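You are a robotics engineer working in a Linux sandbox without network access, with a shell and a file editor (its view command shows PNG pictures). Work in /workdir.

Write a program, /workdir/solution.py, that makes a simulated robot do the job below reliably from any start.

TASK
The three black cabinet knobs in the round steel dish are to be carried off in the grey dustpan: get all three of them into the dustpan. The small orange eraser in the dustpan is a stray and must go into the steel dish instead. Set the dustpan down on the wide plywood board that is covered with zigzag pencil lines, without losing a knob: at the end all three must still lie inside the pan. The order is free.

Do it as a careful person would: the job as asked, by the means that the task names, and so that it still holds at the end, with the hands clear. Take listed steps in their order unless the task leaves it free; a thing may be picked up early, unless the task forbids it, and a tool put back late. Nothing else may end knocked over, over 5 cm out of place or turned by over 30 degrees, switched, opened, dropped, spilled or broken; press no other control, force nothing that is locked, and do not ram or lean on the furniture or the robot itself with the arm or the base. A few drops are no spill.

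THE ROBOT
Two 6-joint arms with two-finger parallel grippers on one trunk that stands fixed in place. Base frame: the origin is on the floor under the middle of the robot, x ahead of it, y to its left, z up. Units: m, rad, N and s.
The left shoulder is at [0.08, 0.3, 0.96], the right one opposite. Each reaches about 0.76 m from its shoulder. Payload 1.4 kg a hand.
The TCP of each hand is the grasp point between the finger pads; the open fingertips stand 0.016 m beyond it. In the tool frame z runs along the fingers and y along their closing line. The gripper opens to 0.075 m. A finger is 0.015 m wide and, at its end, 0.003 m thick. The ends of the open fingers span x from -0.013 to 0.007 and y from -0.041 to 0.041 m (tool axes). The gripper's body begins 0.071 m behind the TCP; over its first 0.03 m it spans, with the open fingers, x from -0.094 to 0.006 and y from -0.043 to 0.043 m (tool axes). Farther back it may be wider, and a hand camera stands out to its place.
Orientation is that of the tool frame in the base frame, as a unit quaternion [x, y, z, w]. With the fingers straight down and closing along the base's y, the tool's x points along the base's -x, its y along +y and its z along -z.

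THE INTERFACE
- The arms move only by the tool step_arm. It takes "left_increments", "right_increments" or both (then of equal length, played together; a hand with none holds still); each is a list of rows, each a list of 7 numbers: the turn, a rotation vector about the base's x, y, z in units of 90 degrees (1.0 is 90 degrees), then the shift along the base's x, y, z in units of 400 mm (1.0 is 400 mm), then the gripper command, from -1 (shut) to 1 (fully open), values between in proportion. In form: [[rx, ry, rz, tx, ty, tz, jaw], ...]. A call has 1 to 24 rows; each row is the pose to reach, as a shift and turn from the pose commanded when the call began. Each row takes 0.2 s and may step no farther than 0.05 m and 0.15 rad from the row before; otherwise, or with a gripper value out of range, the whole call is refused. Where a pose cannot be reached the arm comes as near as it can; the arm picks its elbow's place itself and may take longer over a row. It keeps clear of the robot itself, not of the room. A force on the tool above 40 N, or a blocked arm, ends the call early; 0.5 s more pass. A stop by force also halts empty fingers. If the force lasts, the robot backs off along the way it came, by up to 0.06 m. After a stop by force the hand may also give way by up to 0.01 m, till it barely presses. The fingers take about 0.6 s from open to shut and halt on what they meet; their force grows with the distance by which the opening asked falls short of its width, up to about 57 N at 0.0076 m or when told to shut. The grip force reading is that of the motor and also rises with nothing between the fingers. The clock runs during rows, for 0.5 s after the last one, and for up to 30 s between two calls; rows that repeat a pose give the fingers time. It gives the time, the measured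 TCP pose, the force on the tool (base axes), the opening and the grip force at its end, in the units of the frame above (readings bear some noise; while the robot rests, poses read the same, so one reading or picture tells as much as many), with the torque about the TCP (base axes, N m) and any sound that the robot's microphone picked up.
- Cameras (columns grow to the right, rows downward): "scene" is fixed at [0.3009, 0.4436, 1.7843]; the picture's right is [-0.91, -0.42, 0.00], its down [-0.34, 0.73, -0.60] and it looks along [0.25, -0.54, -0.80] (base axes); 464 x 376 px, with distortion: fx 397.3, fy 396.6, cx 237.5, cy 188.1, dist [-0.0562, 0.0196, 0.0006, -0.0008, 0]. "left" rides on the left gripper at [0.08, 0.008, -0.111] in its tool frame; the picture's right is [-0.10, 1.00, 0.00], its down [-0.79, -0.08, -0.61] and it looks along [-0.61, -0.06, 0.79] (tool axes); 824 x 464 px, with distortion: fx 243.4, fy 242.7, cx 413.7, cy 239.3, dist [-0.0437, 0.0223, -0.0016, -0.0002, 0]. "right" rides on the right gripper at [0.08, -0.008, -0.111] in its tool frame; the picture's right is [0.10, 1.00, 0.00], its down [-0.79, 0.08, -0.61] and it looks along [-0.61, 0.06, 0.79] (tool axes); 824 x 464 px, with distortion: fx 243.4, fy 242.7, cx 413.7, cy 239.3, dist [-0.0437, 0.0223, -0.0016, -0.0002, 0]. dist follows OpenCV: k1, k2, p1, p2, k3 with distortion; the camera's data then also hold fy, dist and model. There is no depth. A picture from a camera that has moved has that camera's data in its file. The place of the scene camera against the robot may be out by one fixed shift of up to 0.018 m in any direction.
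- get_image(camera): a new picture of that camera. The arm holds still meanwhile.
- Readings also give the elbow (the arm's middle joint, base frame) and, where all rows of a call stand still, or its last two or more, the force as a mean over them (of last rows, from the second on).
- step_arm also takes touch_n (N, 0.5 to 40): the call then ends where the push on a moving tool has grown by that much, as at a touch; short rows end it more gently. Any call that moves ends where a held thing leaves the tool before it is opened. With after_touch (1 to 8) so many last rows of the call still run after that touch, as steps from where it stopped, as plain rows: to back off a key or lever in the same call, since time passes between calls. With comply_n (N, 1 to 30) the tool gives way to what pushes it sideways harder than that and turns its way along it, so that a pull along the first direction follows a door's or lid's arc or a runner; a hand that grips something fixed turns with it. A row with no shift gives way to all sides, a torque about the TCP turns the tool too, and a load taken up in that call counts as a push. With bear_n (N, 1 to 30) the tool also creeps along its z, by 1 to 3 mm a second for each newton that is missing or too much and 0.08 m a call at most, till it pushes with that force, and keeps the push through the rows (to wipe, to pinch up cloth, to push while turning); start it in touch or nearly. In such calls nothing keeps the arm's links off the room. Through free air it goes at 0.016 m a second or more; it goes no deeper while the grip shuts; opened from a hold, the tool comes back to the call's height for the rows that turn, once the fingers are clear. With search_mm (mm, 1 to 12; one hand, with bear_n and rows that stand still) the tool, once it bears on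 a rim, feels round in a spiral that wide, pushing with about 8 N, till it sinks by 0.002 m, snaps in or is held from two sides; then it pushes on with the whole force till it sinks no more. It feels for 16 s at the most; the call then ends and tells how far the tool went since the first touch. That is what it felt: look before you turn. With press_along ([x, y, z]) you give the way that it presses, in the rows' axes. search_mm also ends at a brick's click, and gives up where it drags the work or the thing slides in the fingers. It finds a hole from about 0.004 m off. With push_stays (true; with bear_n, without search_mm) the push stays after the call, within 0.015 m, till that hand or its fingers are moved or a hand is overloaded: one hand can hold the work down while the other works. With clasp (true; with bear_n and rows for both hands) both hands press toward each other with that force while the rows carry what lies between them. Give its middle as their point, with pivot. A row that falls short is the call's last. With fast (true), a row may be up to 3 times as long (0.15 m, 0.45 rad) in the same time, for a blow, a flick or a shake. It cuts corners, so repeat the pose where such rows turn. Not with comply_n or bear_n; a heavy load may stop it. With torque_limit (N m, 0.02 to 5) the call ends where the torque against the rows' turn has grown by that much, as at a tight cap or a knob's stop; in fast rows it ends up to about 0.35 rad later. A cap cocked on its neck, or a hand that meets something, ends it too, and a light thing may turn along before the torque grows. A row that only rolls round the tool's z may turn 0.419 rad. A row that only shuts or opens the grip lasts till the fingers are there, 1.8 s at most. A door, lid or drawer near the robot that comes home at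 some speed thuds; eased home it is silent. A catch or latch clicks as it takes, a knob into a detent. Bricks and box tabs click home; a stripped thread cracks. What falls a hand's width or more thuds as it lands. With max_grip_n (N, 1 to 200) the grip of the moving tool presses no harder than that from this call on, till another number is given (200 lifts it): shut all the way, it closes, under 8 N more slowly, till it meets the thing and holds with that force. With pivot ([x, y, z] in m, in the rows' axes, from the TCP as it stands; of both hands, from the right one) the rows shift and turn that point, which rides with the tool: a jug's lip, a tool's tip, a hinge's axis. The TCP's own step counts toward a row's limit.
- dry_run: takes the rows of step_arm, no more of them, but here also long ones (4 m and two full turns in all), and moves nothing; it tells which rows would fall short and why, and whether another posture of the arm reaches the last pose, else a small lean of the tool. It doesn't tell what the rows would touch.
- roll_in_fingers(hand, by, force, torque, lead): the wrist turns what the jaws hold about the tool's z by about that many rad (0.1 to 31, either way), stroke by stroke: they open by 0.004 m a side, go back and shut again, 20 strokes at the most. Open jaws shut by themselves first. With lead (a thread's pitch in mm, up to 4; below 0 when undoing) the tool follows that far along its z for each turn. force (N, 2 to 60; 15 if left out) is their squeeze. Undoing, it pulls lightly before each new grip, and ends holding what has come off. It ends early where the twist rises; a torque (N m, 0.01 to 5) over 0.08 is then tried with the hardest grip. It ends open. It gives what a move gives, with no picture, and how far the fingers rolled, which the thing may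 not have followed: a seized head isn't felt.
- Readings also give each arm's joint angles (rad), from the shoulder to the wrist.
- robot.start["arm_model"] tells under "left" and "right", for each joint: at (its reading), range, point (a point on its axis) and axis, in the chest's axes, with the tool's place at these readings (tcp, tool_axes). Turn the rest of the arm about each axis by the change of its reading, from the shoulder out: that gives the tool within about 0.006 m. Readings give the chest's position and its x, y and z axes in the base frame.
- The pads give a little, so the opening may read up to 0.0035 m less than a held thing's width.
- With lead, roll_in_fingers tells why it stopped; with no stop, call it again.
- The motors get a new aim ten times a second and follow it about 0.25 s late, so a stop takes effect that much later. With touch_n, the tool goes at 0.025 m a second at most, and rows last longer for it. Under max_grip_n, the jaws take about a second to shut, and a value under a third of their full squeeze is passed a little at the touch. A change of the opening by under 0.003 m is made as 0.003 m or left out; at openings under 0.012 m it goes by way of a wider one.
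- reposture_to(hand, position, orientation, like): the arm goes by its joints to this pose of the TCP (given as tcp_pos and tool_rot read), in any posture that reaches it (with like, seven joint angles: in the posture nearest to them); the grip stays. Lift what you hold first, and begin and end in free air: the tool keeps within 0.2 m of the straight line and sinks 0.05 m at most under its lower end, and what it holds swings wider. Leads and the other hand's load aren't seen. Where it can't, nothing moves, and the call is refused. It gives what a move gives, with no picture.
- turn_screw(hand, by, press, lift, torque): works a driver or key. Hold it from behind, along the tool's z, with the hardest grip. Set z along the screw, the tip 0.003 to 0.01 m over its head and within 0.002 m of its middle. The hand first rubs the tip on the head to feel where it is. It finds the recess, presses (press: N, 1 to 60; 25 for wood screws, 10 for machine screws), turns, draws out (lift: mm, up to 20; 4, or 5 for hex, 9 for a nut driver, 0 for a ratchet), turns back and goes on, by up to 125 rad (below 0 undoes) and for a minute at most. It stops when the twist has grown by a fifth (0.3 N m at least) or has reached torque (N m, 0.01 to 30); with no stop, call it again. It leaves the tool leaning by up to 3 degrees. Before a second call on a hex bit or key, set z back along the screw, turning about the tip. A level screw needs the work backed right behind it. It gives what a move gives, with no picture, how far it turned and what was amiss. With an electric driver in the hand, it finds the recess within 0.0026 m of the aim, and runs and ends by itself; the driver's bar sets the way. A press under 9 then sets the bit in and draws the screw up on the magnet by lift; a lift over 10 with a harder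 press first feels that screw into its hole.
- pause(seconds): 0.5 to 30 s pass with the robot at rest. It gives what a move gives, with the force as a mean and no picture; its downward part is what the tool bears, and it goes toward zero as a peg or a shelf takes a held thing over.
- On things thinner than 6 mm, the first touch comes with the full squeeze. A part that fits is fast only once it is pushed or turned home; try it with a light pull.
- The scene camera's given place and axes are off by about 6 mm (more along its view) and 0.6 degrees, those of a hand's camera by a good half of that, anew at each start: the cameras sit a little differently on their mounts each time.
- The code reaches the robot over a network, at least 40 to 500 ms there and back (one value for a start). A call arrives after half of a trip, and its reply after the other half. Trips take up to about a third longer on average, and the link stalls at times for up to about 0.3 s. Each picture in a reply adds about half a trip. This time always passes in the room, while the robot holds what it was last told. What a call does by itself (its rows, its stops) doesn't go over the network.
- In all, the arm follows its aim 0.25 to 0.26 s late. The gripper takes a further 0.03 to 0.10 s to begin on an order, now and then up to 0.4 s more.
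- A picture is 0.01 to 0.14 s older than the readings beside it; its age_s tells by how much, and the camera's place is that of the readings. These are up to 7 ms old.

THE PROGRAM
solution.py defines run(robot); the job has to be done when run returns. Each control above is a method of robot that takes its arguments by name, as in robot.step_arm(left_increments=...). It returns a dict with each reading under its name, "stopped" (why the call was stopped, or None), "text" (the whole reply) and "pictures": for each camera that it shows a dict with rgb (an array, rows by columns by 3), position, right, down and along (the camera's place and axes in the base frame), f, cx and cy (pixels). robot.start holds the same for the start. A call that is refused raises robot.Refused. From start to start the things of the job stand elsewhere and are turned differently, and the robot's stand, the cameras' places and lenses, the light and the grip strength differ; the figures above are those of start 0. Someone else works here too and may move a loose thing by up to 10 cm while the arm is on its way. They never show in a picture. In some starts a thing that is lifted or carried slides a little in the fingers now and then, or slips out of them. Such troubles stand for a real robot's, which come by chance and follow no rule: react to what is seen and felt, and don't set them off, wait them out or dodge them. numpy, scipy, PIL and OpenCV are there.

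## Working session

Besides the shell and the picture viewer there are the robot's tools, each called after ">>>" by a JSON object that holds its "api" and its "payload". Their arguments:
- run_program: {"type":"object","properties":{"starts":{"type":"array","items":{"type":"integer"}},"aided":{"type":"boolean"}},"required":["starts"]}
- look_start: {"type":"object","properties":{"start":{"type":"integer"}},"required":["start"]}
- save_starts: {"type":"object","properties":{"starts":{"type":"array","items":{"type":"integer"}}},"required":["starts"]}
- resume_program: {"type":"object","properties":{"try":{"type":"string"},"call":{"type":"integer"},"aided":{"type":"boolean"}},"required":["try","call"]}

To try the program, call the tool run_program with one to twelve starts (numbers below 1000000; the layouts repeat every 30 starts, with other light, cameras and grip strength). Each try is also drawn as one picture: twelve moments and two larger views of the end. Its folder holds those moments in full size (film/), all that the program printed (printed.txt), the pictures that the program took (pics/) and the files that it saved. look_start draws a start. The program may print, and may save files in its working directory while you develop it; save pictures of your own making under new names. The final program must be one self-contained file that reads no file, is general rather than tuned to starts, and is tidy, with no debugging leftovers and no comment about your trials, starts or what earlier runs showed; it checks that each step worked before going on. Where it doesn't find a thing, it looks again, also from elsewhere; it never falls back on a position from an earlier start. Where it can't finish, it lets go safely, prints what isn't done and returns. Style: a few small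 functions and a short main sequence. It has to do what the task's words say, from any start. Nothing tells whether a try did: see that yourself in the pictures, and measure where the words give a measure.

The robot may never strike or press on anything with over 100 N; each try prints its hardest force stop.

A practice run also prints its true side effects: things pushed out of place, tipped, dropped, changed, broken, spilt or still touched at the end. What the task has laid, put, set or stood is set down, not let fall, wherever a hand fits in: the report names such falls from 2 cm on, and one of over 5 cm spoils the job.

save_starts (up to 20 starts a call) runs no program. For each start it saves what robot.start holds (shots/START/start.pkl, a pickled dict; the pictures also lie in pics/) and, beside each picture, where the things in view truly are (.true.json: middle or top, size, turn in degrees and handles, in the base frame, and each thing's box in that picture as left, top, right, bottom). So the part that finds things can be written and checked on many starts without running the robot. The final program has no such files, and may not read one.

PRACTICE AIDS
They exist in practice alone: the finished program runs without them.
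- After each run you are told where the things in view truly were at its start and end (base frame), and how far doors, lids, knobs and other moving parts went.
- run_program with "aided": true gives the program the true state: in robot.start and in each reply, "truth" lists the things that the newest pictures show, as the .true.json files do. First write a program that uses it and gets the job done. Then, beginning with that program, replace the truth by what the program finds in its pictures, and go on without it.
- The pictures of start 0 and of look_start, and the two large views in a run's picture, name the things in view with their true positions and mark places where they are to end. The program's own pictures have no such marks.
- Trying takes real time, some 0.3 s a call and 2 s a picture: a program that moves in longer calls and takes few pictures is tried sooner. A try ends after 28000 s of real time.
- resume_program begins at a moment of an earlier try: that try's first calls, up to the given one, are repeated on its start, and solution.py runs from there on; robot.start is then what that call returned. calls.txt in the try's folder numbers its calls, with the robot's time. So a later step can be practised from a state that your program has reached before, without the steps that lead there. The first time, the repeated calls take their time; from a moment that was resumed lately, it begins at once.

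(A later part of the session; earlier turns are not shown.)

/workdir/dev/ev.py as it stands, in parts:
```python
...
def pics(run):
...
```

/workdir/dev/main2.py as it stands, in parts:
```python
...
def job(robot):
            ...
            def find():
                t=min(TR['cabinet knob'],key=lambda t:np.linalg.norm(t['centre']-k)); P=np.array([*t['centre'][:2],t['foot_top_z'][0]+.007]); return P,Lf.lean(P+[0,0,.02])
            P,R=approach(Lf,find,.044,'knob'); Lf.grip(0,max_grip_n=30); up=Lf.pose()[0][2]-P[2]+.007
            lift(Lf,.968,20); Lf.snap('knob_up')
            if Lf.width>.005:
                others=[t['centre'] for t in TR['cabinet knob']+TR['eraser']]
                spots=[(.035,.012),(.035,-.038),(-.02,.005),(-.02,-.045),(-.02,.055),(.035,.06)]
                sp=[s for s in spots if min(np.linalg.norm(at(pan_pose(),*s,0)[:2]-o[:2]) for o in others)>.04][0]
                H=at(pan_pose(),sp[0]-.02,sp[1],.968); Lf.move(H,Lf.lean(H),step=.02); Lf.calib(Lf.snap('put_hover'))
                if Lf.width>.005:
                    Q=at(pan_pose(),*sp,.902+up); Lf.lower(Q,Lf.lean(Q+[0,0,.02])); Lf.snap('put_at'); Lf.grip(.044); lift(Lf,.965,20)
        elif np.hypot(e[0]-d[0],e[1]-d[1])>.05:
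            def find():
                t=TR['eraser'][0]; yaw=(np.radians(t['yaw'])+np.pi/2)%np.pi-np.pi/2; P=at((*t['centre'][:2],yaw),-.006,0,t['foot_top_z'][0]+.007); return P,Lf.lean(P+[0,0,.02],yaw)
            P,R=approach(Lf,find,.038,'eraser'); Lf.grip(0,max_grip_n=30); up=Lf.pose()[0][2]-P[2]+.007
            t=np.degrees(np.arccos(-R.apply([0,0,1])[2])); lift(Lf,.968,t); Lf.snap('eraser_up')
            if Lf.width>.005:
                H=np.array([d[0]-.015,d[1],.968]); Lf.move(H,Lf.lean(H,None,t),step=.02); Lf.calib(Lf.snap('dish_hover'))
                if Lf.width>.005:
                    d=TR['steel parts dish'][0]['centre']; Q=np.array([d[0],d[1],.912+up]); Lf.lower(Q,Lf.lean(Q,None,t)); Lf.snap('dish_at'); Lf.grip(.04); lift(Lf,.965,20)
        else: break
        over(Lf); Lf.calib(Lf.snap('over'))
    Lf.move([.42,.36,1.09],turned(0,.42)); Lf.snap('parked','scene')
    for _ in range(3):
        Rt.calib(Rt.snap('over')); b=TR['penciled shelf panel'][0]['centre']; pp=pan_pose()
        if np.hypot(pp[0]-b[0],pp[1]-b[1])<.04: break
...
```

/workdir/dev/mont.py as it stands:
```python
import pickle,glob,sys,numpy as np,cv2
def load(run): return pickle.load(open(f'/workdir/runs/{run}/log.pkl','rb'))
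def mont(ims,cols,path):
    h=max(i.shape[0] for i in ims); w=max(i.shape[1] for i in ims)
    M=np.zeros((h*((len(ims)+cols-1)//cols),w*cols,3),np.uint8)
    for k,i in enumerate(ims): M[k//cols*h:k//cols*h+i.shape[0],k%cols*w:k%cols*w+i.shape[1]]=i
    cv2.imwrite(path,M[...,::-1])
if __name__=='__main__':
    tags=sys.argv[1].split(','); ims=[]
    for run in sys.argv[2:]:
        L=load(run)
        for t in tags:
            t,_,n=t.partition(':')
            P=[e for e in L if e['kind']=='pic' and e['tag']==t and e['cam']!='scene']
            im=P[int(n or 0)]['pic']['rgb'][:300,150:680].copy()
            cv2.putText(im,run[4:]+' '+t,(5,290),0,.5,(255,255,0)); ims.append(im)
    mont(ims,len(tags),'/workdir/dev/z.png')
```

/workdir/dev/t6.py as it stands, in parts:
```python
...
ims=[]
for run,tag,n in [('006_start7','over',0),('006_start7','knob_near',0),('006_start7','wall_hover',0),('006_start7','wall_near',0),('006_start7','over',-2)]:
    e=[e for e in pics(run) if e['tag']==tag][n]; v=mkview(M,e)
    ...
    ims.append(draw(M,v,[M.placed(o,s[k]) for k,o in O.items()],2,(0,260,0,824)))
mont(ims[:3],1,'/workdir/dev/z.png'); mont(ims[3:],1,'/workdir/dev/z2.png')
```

View /workdir/start0/pics/000_scene.png

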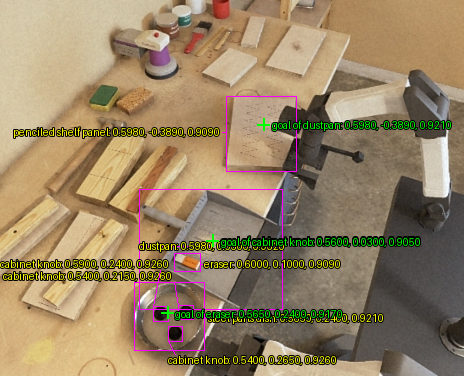

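```bash
cd /workdir/dev && cat > t10.py <<'EOF'
from ev import *
np.set_printoptions(suppress=True,linewidth=170)
for run in ['006_start1','006_start21']:
    L=[e for e in load(run) if e['kind']=='move']
    cmd={}; CR={}
    for e in L:
        h=e['hand']; r=e['reply']; P=np.array(r[h+'_tcp_pos']); R=Rot.from_quat(r[h+'_tool_rot'])
        if h not in cmd:
            cmd[h]=P.copy(); CR[h]=R
        else: cmd[h]=cmd[h]+e['d']; CR[h]=Rot.from_rotvec(e['rv'])*CR[h]
        print(h[0],(e['d']*1000).round(0),'lead',((cmd[h]-P)*1000).round(0),np.degrees((CR[h]*R.inv()).as_rotvec()).round(1),'q4 %.2f'%r[h+'_joint angles'][3],'w',r[h+'_grip_width'],'OUT' if 'out of reach' in r['text'] else '',r['stopped'] or '')
    print()
EOF
python t10.py | awk 'NR<=135 || NR>=140' | cut -c1-110 | head -215
```

```text
l [-17.   0. 111.] lead [0. 0. 0.] [0. 0. 0.] q4 1.35 w 0.0751  
l [ 66. -77. 110.] lead [-3.  2. -8.] [0.5 2.3 0.2] q4 0.85 w 0.0751  
r [-18.   0. 112.] lead [0. 0. 0.] [0. 0. 0.] q4 1.36 w 0.0751  
r [ 66.  82. 111.] lead [-0. -1. -9.] [-0.1  1.4 -0.4] q4 0.82 w 0.0751  
l [  69.  -51. -107.] lead [ 2. -3. -9.] [ 0.1  1.4 -0.3] q4 0.94 w 0.0439  
l [ 21. -12. -32.] lead [  0.  -4. -11.] [ 0.1  1.  -0.2] q4 0.91 w 0.0439  
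l [  6.  -4. -21.] lead [ -2.  -4. -13.] [0.2 1.5 0.1] q4 0.94 w 0.0439  
l [-2.  0. -9.] lead [-2. -3. -9.] [ 0.2  1.1 -0.1] q4 0.99 w 0.0439  
l [0. 0. 0.] lead [-2. -3. -8.] [0.2 1.1 0. ] q4 0.99 w 0.0296  
l [-0.  0. 48.] lead [-2. -1. -9.] [ 0.3  1.2 -0.1] q4 0.83 w 0.0296  
l [  32. -167.   -4.] lead [-1. -4. -8.] [ 0.2  0.5 -0.2] q4 0.84 w 0.0296  
l [ 16.  -0. -30.] lead [ 1. -1. -9.] [0.6 0.4 0.1] q4 0.94 w 0.0296  
l [  1.   4. -16.] lead [-2.  2. -9.] [1.1 1.3 0.2] q4 1.01 w 0.0296  
l [-3.  3. -5.] lead [ -5.   5. -14.] [1.6 2.2 0.4] q4 1.02 w 0.0296  
l [-3.  3. -5.] lead [ -7.   7. -18.] [2.3 3.3 0.5] q4 1.03 w 0.0296  
l [-3.  2. -5.] lead [ -9.   9. -22.] [2.8 4.1 0.7] q4 1.03 w 0.0296  
l [0. 0. 0.] lead [ -8.   7. -21.] [2.5 3.7 0.4] q4 1.03 w 0.0445  
l [-0.  0. 51.] lead [-0.  1.  5.] [-0.2 -0.1  0.2] q4 0.94 w 0.0445  
l [ 8. -6. 26.] lead [-0.  0.  6.] [-0.7 -0.5  0.3] q4 0.92 w 0.0445  
l [-144.  223.  129.] lead [-3.  2. -5.] [0.  0.9 0.3] q4 0.85 w 0.0745  
l [  69.    2. -122.] lead [  1.   0. -10.] [0.1 1.5 0.1] q4 1.06 w 0.0449  
l [ 22.  -3. -38.] lead [ 1. -1. -8.] [ 0.1  0.8 -0.2] q4 1.05 w 0.0449  
l [ -7. -32.  31.] lead [-0. -2. -8.] [ 0.1  1.  -0.1] q4 0.90 w 0.0449  
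l [ 18. -10. -30.] lead [  0.  -4. -10.] [ 0.1  1.5 -0.2] q4 0.87 w 0.0449  
l [  7.  -4. -19.] lead [  1.  -3. -10.] [0.2 1.1 0.1] q4 0.86 w 0.0449  
l [ 1.  0. -7.] lead [ -0.  -2. -10.] [0.3 1.2 0.3] q4 0.88 w 0.0449  
l [-1.  2. -4.] lead [-1. -1. -9.] [0.3 0.9 0.2] q4 0.90 w 0.0449  
l [0. 0. 0.] lead [-2. -1. -8.] [0.3 1.3 0.1] q4 0.91 w 0.0296  
l [-1.  0. 49.] lead [-1. -1.  4.] [-0.3 -0.5  0.4] q4 0.82 w 0.0296  
l [ 1.  0. 12.] lead [-2. -0.  3.] [-0.2 -0.2  0.3] q4 0.82 w 0.0296  
l [  19. -231.   -4.] lead [ 2. -5. -4.] [-0.1  0.1 -0.3] q4 0.87 w 0.0296  
l [ 19.  -2. -30.] lead [  2.  -0. -10.] [0.5 0.5 0.4] q4 0.91 w 0.0296  
l [ -1.   4. -25.] lead [ -1.   4. -12.] [1.1 1.4 0.7] q4 0.99 w 0.0296  
l [ -4.   4. -10.] lead [ -6.   8. -21.] [2.5 3.1 0.8] q4 1.03 w 0.0296  
l [ -5.   4. -10.] lead [-10.  12. -30.] [3.8 4.6 0.8] q4 1.03 w 0.0296  
l [0. 0. 0.] lead [-11.  12. -32.] [4.1 4.9 0.9] q4 1.03 w 0.0435 OUT 
l [-0.  0. 41.] lead [ 3.  1. 11.] [2.8 2.9 0.9] q4 1.17 w 0.0435  
l [ 13. -11.  43.] lead [ -0.   0. -13.] [4.4 5.  1.1] q4 0.93 w 0.0435  
l [ -4.  -1. -24.] lead [ -3.  -1. -17.] [4.7 5.7 0.7] q4 0.94 w 0.0435  
l [-150.  277.  124.] lead [-2.  0. -2.] [1.7 5.1 0.3] q4 1.00 w 0.0745  
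l [121. -23. -98.] lead [ 2.  0. -8.] [2.1 5.7 0. ] q4 0.98 w 0.0445  
l [ 23.  -4. -35.] lead [ 1.  1. -8.] [2.  6.  0.3] q4 0.93 w 0.0445  
l [  5.  -1. -20.] lead [ -0.   1. -13.] [2.1 6.3 0.6] q4 0.95 w 0.0445  
l [ -1.   0. -10.] lead [ -1.   1. -10.] [2.2 5.9 0.8] q4 0.99 w 0.0445  
l [-0.  0. -4.] lead [ -1.   3. -11.] [2.2 5.8 0.8] q4 1.02 w 0.0445  
l [0. 0. 0.] lead [ -2.   1. -11.] [2.1 6.1 0.6] q4 1.02 w 0.0296  
l [-1.  0. 47.] lead [0. 0. 6.] [1.8 4.2 0.6] q4 0.94 w 0.0296  
l [ 2. -1. 17.] lead [2. 1. 6.] [1.8 4.  0.6] q4 0.92 w 0.0296  
l [ -70. -201.   -0.] lead [-1. -2. -6.] [4.  4.3 0.1] q4 0.93 w 0.0296  
l [ 13.  -1. -30.] lead [ 1.  1. -8.] [4.4 4.7 0.6] q4 0.85 w 0.0296  
l [  2.   3. -26.] lead [ 1.  1. -7.] [3.9 4.4 0.8] q4 0.93 w 0.0296  
l [-0.  1. -9.] lead [ 0.  3. -4.] [3.5 4.3 0.7] q4 0.98 w 0.0296  
l [0. 0. 0.] lead [-0.  2. -3.] [3.5 4.2 0.7] q4 0.98 w 0.0439  
l [-1.  0. 55.] lead [-0.  2.  6.] [3.2 3.6 0.7] q4 0.94 w 0.0439  
l [-1. -0.  9.] lead [-1.  1.  5.] [3.5 3.6 0.6] q4 0.92 w 0.0439  
l [-89. 232. 125.] lead [-3.  2. -4.] [1.9 5.9 0.6] q4 0.82 w 0.0748  
l [ 121. -171. -133.] lead [ 1. -3. -7.] [0.8 6.  0.8] q4 0.89 w 0.0388  
l [ 21.  -2. -31.] lead [ 2. -1. -8.] [0.2 5.8 0.7] q4 0.82 w 0.0388  
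l [  8.  -3. -20.] lead [ 0.  1. -5.] [0.8 5.8 0.2] q4 0.88 w 0.0388  
l [-2.  1. -5.] lead [-1.  1. -3.] [0.9 5.8 0.2] q4 0.92 w 0.0388  
l [0. 0. 0.] lead [-1.  1. -2.] [0.9 5.9 0.2] q4 0.93 w 0.0211  
l [-1.  0. 57.] lead [-1. -1.  6.] [0.7 4.6 0.1] q4 0.81 w 0.0211  
l [-0. -2.  8.] lead [-1. -3.  5.] [ 0.5  4.4 -0. ] q4 0.81 w 0.0211  
l [-45. 141.   0.] lead [-1.  2.  0.] [ 2.   4.7 -0.2] q4 1.44 w 0.0211  
l [ 14.   1. -30.] lead [  1.  -0. -12.] [2.3 5.7 0.1] q4 1.50 w 0.0211  
l [  2.  -2. -25.] lead [  0.  -1. -10.] [2.2 5.9 0.4] q4 1.55 w 0.0211  
l [-0. -1. -8.] lead [ -1.  -1. -12.] [2.  6.1 0.7] q4 1.56 w 0.0211  
l [-2.  0. -4.] lead [ -4.  -1. -15.] [2.1 6.6 0.6] q4 1.57 w 0.0211  
l [-2.  0. -4.] lead [ -8.  -0. -19.] [2.3 7.7 0.5] q4 1.58 w 0.0211  
l [-4.  1. -4.] lead [-11.   1. -23.] [2.6 9.  0.3] q4 1.58 w 0.0211  
l [-4.  1. -4.] lead [-15.   1. -27.] [ 2.9 10.1  0.3] q4 1.58 w 0.0211  
l [0. 0. 0.] lead [-14.   3. -25.] [3.1 9.9 0.4] q4 1.59 w 0.0398  
l [ 2. -1. 43.] lead [ 1. -0. -6.] [ 2.2  5.9 -0. ] q4 0.98 w 0.0401  
l [19. -5. 19.] lead [ -1.  -1. -10.] [2. 6. 0.] q4 0.83 w 0.0401  
l [-120.   31.  122.] lead [-1.  1.  2.] [1.6 4.9 1. ] q4 0.93 w 0.0751  
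l [-31. 147.  10.] lead [-1. -0. -1.] [0.7 5.3 0.5] q4 1.07 w 0.0751  
r [ 109.   79. -111.] lead [  0.   1. -11.] [-0.1  0.8 -0.2] q4 0.89 w 0.0337  
r [ 17.   4. -29.] lead [ -1.  -1. -14.] [-0.2  1.6 -0. ] q4 0.90 w 0.0337  
r [  5.  -2. -21.] lead [ -0.  -2. -15.] [-0.3  1.7 -0.1] q4 0.95 w 0.0337  
r [ 1. -2. -8.] lead [ -1.  -2. -14.] [-0.2  1.6 -0.1] q4 0.98 w 0.0337  
r [-0.  0. -4.] lead [ -1.  -2. -13.] [-0.2  1.4 -0.2] q4 1.00 w 0.0337  
r [0. 0. 0.] lead [ -1.  -2. -13.] [-0.3  1.4  0.2] q4 1.00 w 0.0027  
r [-0. -0. 42.] lead [10.  5. 12.] [ 2.9 -2.7  0.1] q4 0.90 w 0.0027  
r [10.  7. 25.] lead [ 8.  8. 24.] [ 4.4 -3.5 -0.1] q4 0.86 w 0.0027  
r [-2.  3. 11.] lead [ 7.  9. 29.] [ 4.9 -4.3 -0. ] q4 0.85 w 0.0027  
r [ -7. -66.   5.] lead [ 8.  7. 22.] [ 4.  -4.   0.5] q4 1.07 w 0.0027  
r [ -5. -68.  -6.] lead [ 7.  8. 20.] [ 3.3 -4.2  0.4] q4 1.17 w 0.0027  
r [ -6. -66.  -2.] lead [ 8.  5. 19.] [ 2.6 -4.1  0.5] q4 1.23 w 0.0027  
r [ -2. -69.  -1.] lead [10.  4.  8.] [ 2.4 -2.8  0.6] q4 1.18 w 0.0027  
r [ -0. -67. -11.] lead [9. 3. 8.] [ 2.1 -2.6  0.6] q4 1.03 w 0.0027  
r [ -1. -67.  -0.] lead [8. 3. 7.] [ 2.1 -2.7  0.4] q4 0.76 w 0.0027  
r [  0.  -0. -17.] lead [ 9.  4. 11.] [ 1.2 -2.8  0.4] q4 0.82 w 0.0027  
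r [ 0.  1. -4.] lead [8. 5. 7.] [ 1.2 -2.6  0.4] q4 0.85 w 0.0027  
r [-1.  1. -4.] lead [7. 5. 3.] [ 1.3 -2.1  0.5] q4 0.87 w 0.0027  
r [-1.  1. -4.] lead [ 6.  6. -2.] [ 1.8 -0.9  0.5] q4 0.91 w 0.0027  
r [-1.  0. -4.] lead [ 5.  6. -4.] [ 2.  -0.4  0.5] q4 0.88 w 0.0027  
r [-0.  0. -4.] lead [ 5.  5. -7.] [ 2.1 -0.3  0.4] q4 0.86 w 0.0027  
r [-0. -0. -4.] lead [  5.   6. -11.] [ 2.3 -0.3  0.4] q4 0.86 w 0.0027  
r [-0.  0. -4.] lead [  4.   6. -15.] [2.7 0.1 0.4] q4 0.88 w 0.0027  
r [-1.  0. -4.] lead [  3.   6. -19.] [3.1 0.6 0.4] q4 0.89 w 0.0027  
r [-1.  1. -4.] lead [  2.   7. -22.] [3.4 1.  0.5] q4 0.89 w 0.0027  
r [0. 0. 0.] lead [ -0.   2. -16.] [ 1.4  1.3 -0.1] q4 0.89 w 0.0337  
r [-20.   0.  50.] lead [-3. -3.  5.] [-0.1 -0.3  0.1] q4 0.79 w 0.0337  
r [-2. -5. 20.] lead [-2. -4.  2.] [-0.2 -0.  -0.1] q4 0.78 w 0.0337  
r [-88. 201. 100.] lead [-3. -0. -6.] [-0.1  0.8 -0.1] q4 0.76 w 0.0745  

l [-16.   0. 109.] lead [0. 0. 0.] [0. 0. 0.] q4 1.33 w 0.075  
l [ 64. -78. 110.] lead [ 1. -0. -9.] [ 0.4  1.3 -0.1] q4 0.83 w 0.075  
r [-17.   0. 113.] lead [0. 0. 0.] [0. 0. 0.] q4 1.34 w 0.075  
r [ 66.  80. 109.] lead [ 1.  2. -6.] [-0.3  1.   0.1] q4 0.84 w 0.075  
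l [ 119.   51. -127.] lead [  7.   1. -10.] [ 0.   0.5 -0.1] q4 0.73 w 0.0439  
l [ 23.  -2. -27.] lead [  4.   1. -11.] [0.  1.  0.4] q4 0.64 w 0.0439  
l [  5.  -1. -20.] lead [  3.   1. -14.] [0.2 1.4 0.2] q4 0.67 w 0.0439  
l [-1.  0. -9.] lead [  2.  -0. -10.] [0.3 1.3 0.1] q4 0.71 w 0.0439  
l [0. 0. 0.] lead [  2.  -1. -10.] [ 0.3  1.2 -0. ] q4 0.70 w 0.0294  
l [-1.  0. 46.] lead [ 3. -0.  0.] [ 0.2 -0.4 -0.1] q4 0.55 w 0.0294  
l [ 1.  1. 10.] lead [2. 0. 1.] [ 0.3 -0.3 -0.3] q4 0.58 w 0.0294  
l [  32. -171.   -0.] lead [ 6. -3. -7.] [ 0.2  0.  -0.2] q4 0.64 w 0.0294  
l [ 26.  -5. -30.] lead [17. -3. -8.] [-0.7 -0.4 -0.1] q4 0.31 w 0.0294 OUT 
l [ 11.  -1. -25.] lead [ 15.  -2. -17.] [-0.1  1.1 -0. ] q4 0.47 w 0.0294  
l [ -2.   1. -15.] lead [ 13.  -2. -21.] [0.2 1.5 0.1] q4 0.49 w 0.0294  
l [-2.  0. -8.] lead [ 11.  -2. -20.] [0.5 2.  0.1] q4 0.56 w 0.0294  
l [-2.  0. -4.] lead [ 10.  -2. -23.] [0.7 2.1 0.1] q4 0.56 w 0.0294  
l [-1.  0. -4.] lead [  8.  -0. -27.] [1.  3.  0.2] q4 0.60 w 0.0294  
l [-2.  1. -4.] lead [  8.  -0. -30.] [1.1 3.5 0.2] q4 0.60 w 0.0294  
l [-1.  0. -4.] lead [  7.  -1. -34.] [1.1 3.8 0. ] q4 0.57 w 0.0294  
l [0. 0. 0.] lead [  7.  -1. -34.] [1.  3.7 0. ] q4 0.56 w 0.0444  
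l [-0.  0. 54.] lead [14. -2.  0.] [-0.4 -0.5  0.1] q4 0.35 w 0.0444  
l [ 7. -1. 34.] lead [ 10.  -2. -33.] [ 1.1  3.8 -0.1] q4 0.29 w 0.0444  
l [ -3.   0. -33.] lead [ 12.  -2. -47.] [ 1.6  5.3 -0.1] q4 0.29 w 0.0444 OUT 
l [-192.  124.  114.] lead [ -5.   8. -37.] [1.1 7.6 1.1] q4 0.68 w 0.0745 OUT 
l [ 94. 107. -99.] lead [ -0.   6. -45.] [-0.3  8.6  0.8] q4 0.63 w 0.0444  
l [ 23.  -4. -38.] lead [  3.   4. -45.] [-0.1  7.6  0.9] q4 0.51 w 0.0444  
l [ 12.  -4. -19.] lead [ -1.   4. -48.] [0.  8.5 0.9] q4 0.49 w 0.0444  
l [-4.  0. -9.] lead [ -4.   4. -46.] [0.1 9.2 0.9] q4 0.62 w 0.0444  
l [ -1.   1. -15.] lead [ -1.   5. -41.] [-0.4  8.1  0.9] q4 0.42 w 0.0297  
l [  33. -270.    0.] lead [ -0.   3. -43.] [3.3 7.1 0.5] q4 0.50 w 0.0297  
l [ 28. -32. -31.] lead [  2.  -4. -55.] [ 3.1  8.2 -0.1] q4 0.28 w 0.0297 OUT 
l [  3.  -7. -29.] lead [  8.  -6. -28.] [1.7 4.9 0.2] q4 0.35 w 0.0297  
l [0. 0. 0.] lead [  4.  -4. -45.] [2.7 7.3 0.3] q4 0.40 w 0.0437  
l [-0.  0. 50.] lead [  5.  -4. -25.] [2.3 6.1 0.2] q4 0.31 w 0.0437 OUT 
l [ 2. -1. 20.] lead [ 7. -5. -7.] [1.8 5.  0.1] q4 0.30 w 0.0437 OUT 
l [ 2. -0. 18.] lead [  8.  -5. -19.] [2.8 6.6 0.1] q4 0.29 w 0.0437 OUT 
l [-192.  208.  116.] lead [ 3.  4. -5.] [1.  7.1 0.8] q4 0.72 w 0.0745 OUT 
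l [131.  44. -93.] lead [  9.   2. -10.] [0.3 7.2 1.3] q4 0.68 w 0.0437  
l [ 25.  -4. -36.] lead [ 10.   1. -12.] [0.2 7.1 1.4] q4 0.56 w 0.0437  
l [  8.  -2. -20.] lead [  7.   1. -14.] [0.3 8.1 1.3] q4 0.62 w 0.0437  
l [-3.  0. -9.] lead [  5.   1. -17.] [0.4 8.5 1. ] q4 0.64 w 0.0437  
l [-2. -0. -5.] lead [  5.   1. -13.] [0.5 8.3 0.9] q4 0.68 w 0.0437  
l [0. 0. 0.] lead [  5.   1. -13.] [0.7 8.2 1.1] q4 0.68 w 0.0297  
l [-1.  0. 48.] lead [ 6.  1. -4.] [0.5 6.8 1. ] q4 0.52 w 0.0297  
l [ 1. -1.  9.] lead [8. 0. 3.] [0.4 6.1 0.8] q4 0.59 w 0.0297  
l [ 2. -0.  8.] lead [ 6.  0. -7.] [0.3 7.1 0.9] q4 0.48 w 0.0297  
l [ -50. -196.  -10.] lead [ 7. -0. -9.] [2.9 6.5 1.1] q4 0.55 w 0.0297  
l [ 22.  -2. -30.] lead [ 10.   0. -12.] [2.6 6.6 1.1] q4 0.37 w 0.0297  
l [  3.   0. -23.] lead [  2.   4. -21.] [3.7 9.  1. ] q4 0.56 w 0.0297  
l [ -8.   4. -14.] lead [  4.   3. -17.] [3.4 8.  0.9] q4 0.59 w 0.0297  
l [ 1. -1. -4.] lead [  3.   3. -20.] [3.7 8.2 0.7] q4 0.67 w 0.0297  
l [-1.  0. -4.] lead [  2.   4. -24.] [4.1 8.9 0.9] q4 0.69 w 0.0297  
l [-1.  1. -4.] lead [  1.   5. -28.] [4.4 9.3 1.1] q4 0.66 w 0.0297  
l [-1.  2. -4.] lead [ -1.   6. -32.] [4.5 9.7 1.1] q4 0.66 w 0.0297  
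l [0. 0. 0.] lead [ -2.   5. -32.] [4.4 9.9 1.2] q4 0.67 w 0.0437  
l [-1.  0. 54.] lead [5. 1. 2.] [2.5 6.1 1.1] q4 0.60 w 0.0437  
l [ 7. -5. 34.] lead [ 5.  0. -5.] [2.7 6.8 1. ] q4 0.50 w 0.0437  
l [ 1. -1. -7.] lead [ 5.  0. -9.] [2.9 7.3 1.1] q4 0.50 w 0.0437  
l [-145.  165.  123.] lead [-1.  8.  5.] [1.1 7.5 1.7] q4 0.76 w 0.0747 OUT 
l [ 161.  -94. -109.] lead [ 3.  5. -7.] [-0.3  8.1  1.8] q4 0.72 w 0.0398  
l [ 26.  -4. -44.] lead [ 2.  8. -5.] [-0.4  8.   1.6] q4 0.52 w 0.0398  
l [  7.   5. -19.] lead [ 2.  8. -8.] [-0.4  8.9  1.4] q4 0.57 w 0.0398  
l [-0. -0. -9.] lead [ 3.  8. -9.] [-0.3  8.9  1.5] q4 0.56 w 0.0398  
l [ 0. -1. -4.] lead [  2.   8. -12.] [-0.2  8.9  1.6] q4 0.56 w 0.0398  
l [-1.  0. -4.] lead [ -0.   9. -15.] [0.1 9.6 1.8] q4 0.58 w 0.0398  
l [-3.  1. -4.] lead [ -3.   9. -19.] [ 0.5 10.5  1.9] q4 0.60 w 0.0396  
l [-3.  1. -4.] lead [ -6.  10. -22.] [ 0.8 11.3  1.8] q4 0.59 w 0.0398  
l [0. 0. 0.] lead [ -7.  10. -22.] [ 0.9 11.7  1.7] q4 0.61 w 0.0212  
l [-1.  0. 54.] lead [ 2.  5. 16.] [-0.4  6.1  1.9] q4 0.49 w 0.0212  
l [ 8. -6. 38.] lead [ 2.  4. 13.] [-0.8  6.1  1.3] q4 0.47 w 0.0212  
l [-65. 128.  -2.] lead [-0.  8.  3.] [0.3 7.6 1.2] q4 1.27 w 0.0212  
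l [  9.   2. -30.] lead [ 3.  8. -9.] [0.4 8.6 1.7] q4 1.34 w 0.0212  
l [  3.   0. -24.] lead [ 3.  8. -7.] [0.3 8.7 2.1] q4 1.37 w 0.0212  
l [ 0.  0. -7.] lead [ 4.  8. -8.] [0.2 8.4 2.3] q4 1.39 w 0.0212  
l [ 1.  0. -4.] lead [ 3.  8. -9.] [0.2 8.4 2. ] q4 1.39 w 0.0212  
l [0. 0. 0.] lead [ 2.  8. -8.] [0.3 8.8 1.9] q4 1.40 w 0.0403  
l [ 2. -0. 44.] lead [ 1.  8. -6.] [0.8 8.9 1.8] q4 0.65 w 0.0403  
l [-152.  -25.  128.] lead [-2.  6.  4.] [1.3 7.3 1.8] q4 0.81 w 0.075  
l [-33. 139.  11.] lead [-2.  4.  3.] [-0.1  7.6  1.6] q4 1.02 w 0.075  
r [ 158.  147. -119.] lead [ 3.  3. -6.] [ 0.3  0.4 -0.2] q4 0.91 w 0.0338  
r [ 23.   5. -25.] lead [ 3. -1. -9.] [ 0.   0.7 -0.1] q4 0.84 w 0.0338  
r [  9.  -3. -22.] lead [  1.  -1. -12.] [-0.2  1.3 -0.1] q4 0.82 w 0.0338  
r [-2. -1. -9.] lead [  0.  -2. -10.] [-0.3  1.3 -0.2] q4 0.86 w 0.0338  
r [-0. -1. -4.] lead [ -0.  -2. -12.] [-0.4  1.5 -0.3] q4 0.87 w 0.0338  
r [0. 0. 0.] lead [ -0.   0. -12.] [-0.   1.4  0.1] q4 0.87 w 0.0028  
r [-0. -0. 42.] lead [ 8.  5. 20.] [ 2.9 -2.4  0.2] q4 0.79 w 0.0028  
r [ 8.  5. 32.] lead [12. 10. 33.] [ 5.  -4.9 -0.3] q4 0.72 w 0.0028  
r [ 4.  5. 12.] lead [12. 11. 39.] [ 5.6 -6.  -0.2] q4 0.73 w 0.0028  
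r [ -7. -48.   7.] lead [11.  9. 40.] [ 5.1 -6.1 -0.1] q4 1.01 w 0.0028  
r [ -5. -54.   1.] lead [13.  8. 37.] [ 4.4 -6.1 -0. ] q4 1.19 w 0.0028  
r [ -0. -52.  -2.] lead [14.  8. 36.] [ 4.1 -6.4  0.1] q4 1.27 w 0.0028  
r [  3. -51.  -0.] lead [14.  5. 35.] [ 3.4 -6.4  0.3] q4 1.31 w 0.0028  
r [  7. -53.  -1.] lead [16.  3. 28.] [ 2.7 -5.6  0.2] q4 1.29 w 0.0028  
r [ 15. -51.  -8.] lead [15.  2. 24.] [ 2.1 -5.1 -0.1] q4 1.16 w 0.0028  
r [ -1.  -1. -19.] lead [14.  3. 17.] [ 1.8 -4.7  0.1] q4 1.15 w 0.0028  
r [ -1.   1. -11.] lead [16.  5. 20.] [ 1.8 -5.2  0.1] q4 1.18 w 0.0028  
r [ 1.  2. -4.] lead [13.  4. 19.] [ 1.4 -4.5  0.1] q4 1.21 w 0.0028  
r [0. 0. 0.] lead [2. 3. 9.] [ 0.7 -1.1  0.2] q4 1.21 w 0.0338  
r [-20.   0.  50.] lead [-3.  2.  4.] [0.4 0.3 0.1] q4 1.15 w 0.0338  
r [-187.   42.   83.] lead [-3.  2.  0.] [0.2 0.6 0.8] q4 0.81 w 0.075  
```

```bash
cd /workdir && grep -h -o "out of reach.*" runs/00[56]_start*/printed.txt | cut -c1-260 | sed 's/[0-9.]\+/N/g' | sort | uniq -c | sort -rn | head; grep -n -B6 -A3 "out of reach" runs/006_start1/printed.txt | cut -c1-420; python - <<'EOF'
import pickle
L=pickle.load(open('/workdir/runs/006_start1/log.pkl','rb'))
e=[x for x in L if x['kind']=='move'][5]
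print(e['reply'].keys()); print(e['reply']['text'])
s=pickle.load(open('/workdir/shots/1/start.pkl','rb')); print(s.keys()); print(s['arm_model']['left']); print({k:(v if k!='rgb' else v.shape) for k,v in s['pictures']['left'].items()})
EOF
```

```text
     13 out of reach, approached as far as the arm can: row N (row N: joint N at its end (N is at the shoulder); short by N m and N rad)']
      6 out of reach, approached as far as the arm can: row N (row N: the arm is stretched; short by N m and N rad)']
      3 out of reach, approached as far as the arm can: row N (row N: the arm can't take that pose from this posture; short by N m and N rad)"]
65-56.9 l d [ 19.  -2. -30.] at [ 0.5957 -0.0626  0.9464] [ 145.7   48.8 -179.6] F [6.3, -2.9, 1.9] T [-0.03, 0.16, 0.01] w 0.0296 28.0 q4 0.91  
66-58.3 l d [ -1.   4. -25.] at [ 0.5989 -0.0622  0.923 ] [145.9  49.1 180. ] F [-0.1, 1.1, 0.9] T [-0.03, 0.07, -0.01] w 0.0296 27.4 q4 0.99  
67-59.3 l d [ -4.   4. -10.] at [ 0.5998 -0.0623  0.9223] [ 146.4   50.1 -179.7] F [-0.6, 0.0, 1.8] T [-0.06, 0.06, -0.01] w 0.0296 26.7 q4 1.03  
68-60.3 l d [ -5.   4. -10.] at [ 0.5996 -0.0622  0.9219] [ 146.5   50.  -179.6] F [5.0, -4.8, 3.3] T [0.01, 0.02, 0.01] w 0.0296 27.1 q4 1.03  
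69-   lowered [ 4.6 -4.2 14.9] lost 0.0192
70-   PIC put_at knob [0.599, -0.051, 0.92] y-19 t27
71:62.5 l d [0. 0. 0.] at [ 0.6    -0.063   0.9238] [ 146.5   50.4 -179.4] F [3.7, -2.9, 0.8] T [0.02, 0.02, 0.0] w 0.0435 0.0 q4 1.03  ["left hand out of reach, approached as far as the arm can: row 1 (row 1: the arm can't take that pose from this posture; short by 0.0 m and 0.087 rad)"]
72-63.9 l d [-0.  0. 41.] at [ 0.5862 -0.0515  0.922 ] [ 145.9   49.7 -179.9] F [-3.6, 1.6, -3.9] T [-0.02, -0.01, 0.02] w 0.0435 0.1 q4 1.17  
73-65.3 l d [ 13. -11.  43.] at [ 0.6042 -0.0627  0.989 ] [ 146.1   54.7 -179.5] F [-8.7, 5.4, -2.6] T [-0.07, -0.06, -0.02] w 0.0435 0.1 q4 0.93  
74-66.7 l d [ -4.  -1. -24.] at [ 0.6027 -0.0614  0.9696] [145.8  52.7 179.6] F [-8.6, 6.7, -1.9] T [-0.05, -0.05, 0.07] w 0.0435 0.0 q4 0.94  
dict_keys(['stopped', 'text', 'time_s', 'left_tcp_pos', 'left_tool_rot', 'left_force', 'left_wrist_torque', 'left_grip_width', 'left_finger_force', 'left_joint angles', 'left_elbow', 'right_tcp_pos', 'right_tool_rot', 'right_force', 'right_wrist_torque', 'right_grip_width', 'right_finger_force', 'right_joint angles', 'right_elbow', "left joints allow a turn about the tool's z of", 'chest position', 'chest axes', 'truth'])
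time_s: 12.7
left_tcp_pos: [0.5349, 0.1617, 0.9735]
left_tool_rot: [0.123, 0.971, -0.028, 0.204]
left_force: [-10.8, 3.0, -3.7]
left_wrist_torque: [0.03, -0.03, 0.01]
left_grip_width: 0.0439
left_finger_force: 0.0
left_joint angles: [0.283, 0.705, 0.0, 0.908, 1.115, 1.58, 0.03]
left_elbow: [0.2431, 0.247, 1.1611]
right_tcp_pos: [0.4454, -0.2198, 1.1097]
right_tool_rot: [-0.072, 0.973, 0.016, 0.22]
right_force: [-5.5, -1.7, -3.6]
right_wrist_torque: [0.05, -0.04, 0.07]
right_grip_width: 0.0751
right_finger_force: 0.1
right_joint angles: [0.211, 0.393, 0.0, 0.82, 1.482, 1.599, 0.058]
right_elbow: [0.1778, -0.275, 1.2041]
left joints allow a turn about the tool's z of: [2.094, -2.094]
chest position: [-0.0002, 0.0001, 0.96]
chest axes: [[1.0, 0.0, 0.0], [0.0, 1.0, 0.0], [0.0, 0.0, 1.0]]
dict_keys(['stopped', 'text', 'time_s', 'left_tcp_pos', 'left_tool_rot', 'left_force', 'left_wrist_torque', 'left_grip_width', 'left_finger_force', 'left_joint angles', 'left_elbow', 'right_tcp_pos', 'right_tool_rot', 'right_force', 'right_wrist_torque', 'right_grip_width', 'right_finger_force', 'right_joint angles', 'right_elbow', 'chest position', 'chest axes', 'pictures', 'arm_model'])
{'at': [0.00576, 0.46321, 0.0, 1.62787, 1.04598, 1.57045, -0.00436], 'range': [[-2.58309, 3.01942], [-1.53589, 2.05949], [0.0, 0.0], [0.03491, 3.05433], [-1.53589, 1.53589], [0.03491, 3.10669], [-2.05949, 2.05949]], 'point': [[0.06, 0.3, -0.0409], [0.08, 0.2999, 0.0], [0.08, 0.2999, 0.0], [0.198, 0.2992, 0.2362], [0.4404, 0.2978, 0.1664], [0.4802, 0.2976, 0.0926], [0.4408, 0.2978, 0.0571]], 'axis': [[0.0, 0.0, -1.0], [0.0057, 1.0, 0.0], [0.0, 0.0, 0.0], [0.0057, 1.0, 0.0], [0.0057, 1.0, 0.0], [1.0, -0.0057, 0.0044], [-0.0044, 0.0004, 1.0]], 'slides': [False, False, False, False, False, False, False], 'tcp':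 [0.3974, 0.2982, -0.0741], 'tool_axes': [[-0.9999, 0.0101, -0.0044], [0.0101, 1.0, -0.0003], [0.0044, -0.0004, -1.0]]}
{'position': array([0.3149, 0.3072, 0.9955]), 'right': array([ 0.1072,  0.9942, -0.0013]), 'down': array([ 0.7844, -0.0838,  0.6146]), 'along': array([ 0.6109, -0.0669, -0.7889]), 'f': 243.4, 'cx': 413.7, 'cy': 239.3, 'fy': 242.7, 'dist': array([-0.0437,  0.0223, -0.0016, -0.0002,  0.    ]), 'model': 'radial', 'age_s': 0.089, 'rgb': (464, 824, 3)}
```

```bash
cd /workdir && python - <<'EOF'
import sys; sys.path.insert(0,'dev')
from ev import *
for run in ['006_start21','006_start1']:
    ims=[]
    for e in pics(run):
        if e['tag'] in ('wall_hover','wall_up','set','end','put_hover','dish_hover') or (e['tag']=='carry'):
            im=e['pic']['rgb'][:,:].copy(); im=cv2.resize(im,None,fx=.6,fy=.6,interpolation=cv2.INTER_AREA); cv2.putText(im,e['tag'],(5,270),0,.5,(255,255,0)); ims.append(im)
    ims=[ims[0]]+ims[3:]
    mont(ims[:12],3,'dev/z.png' if run[-2:]=='21' else 'dev/z2.png')
EOF
```

```text
(no output)
```

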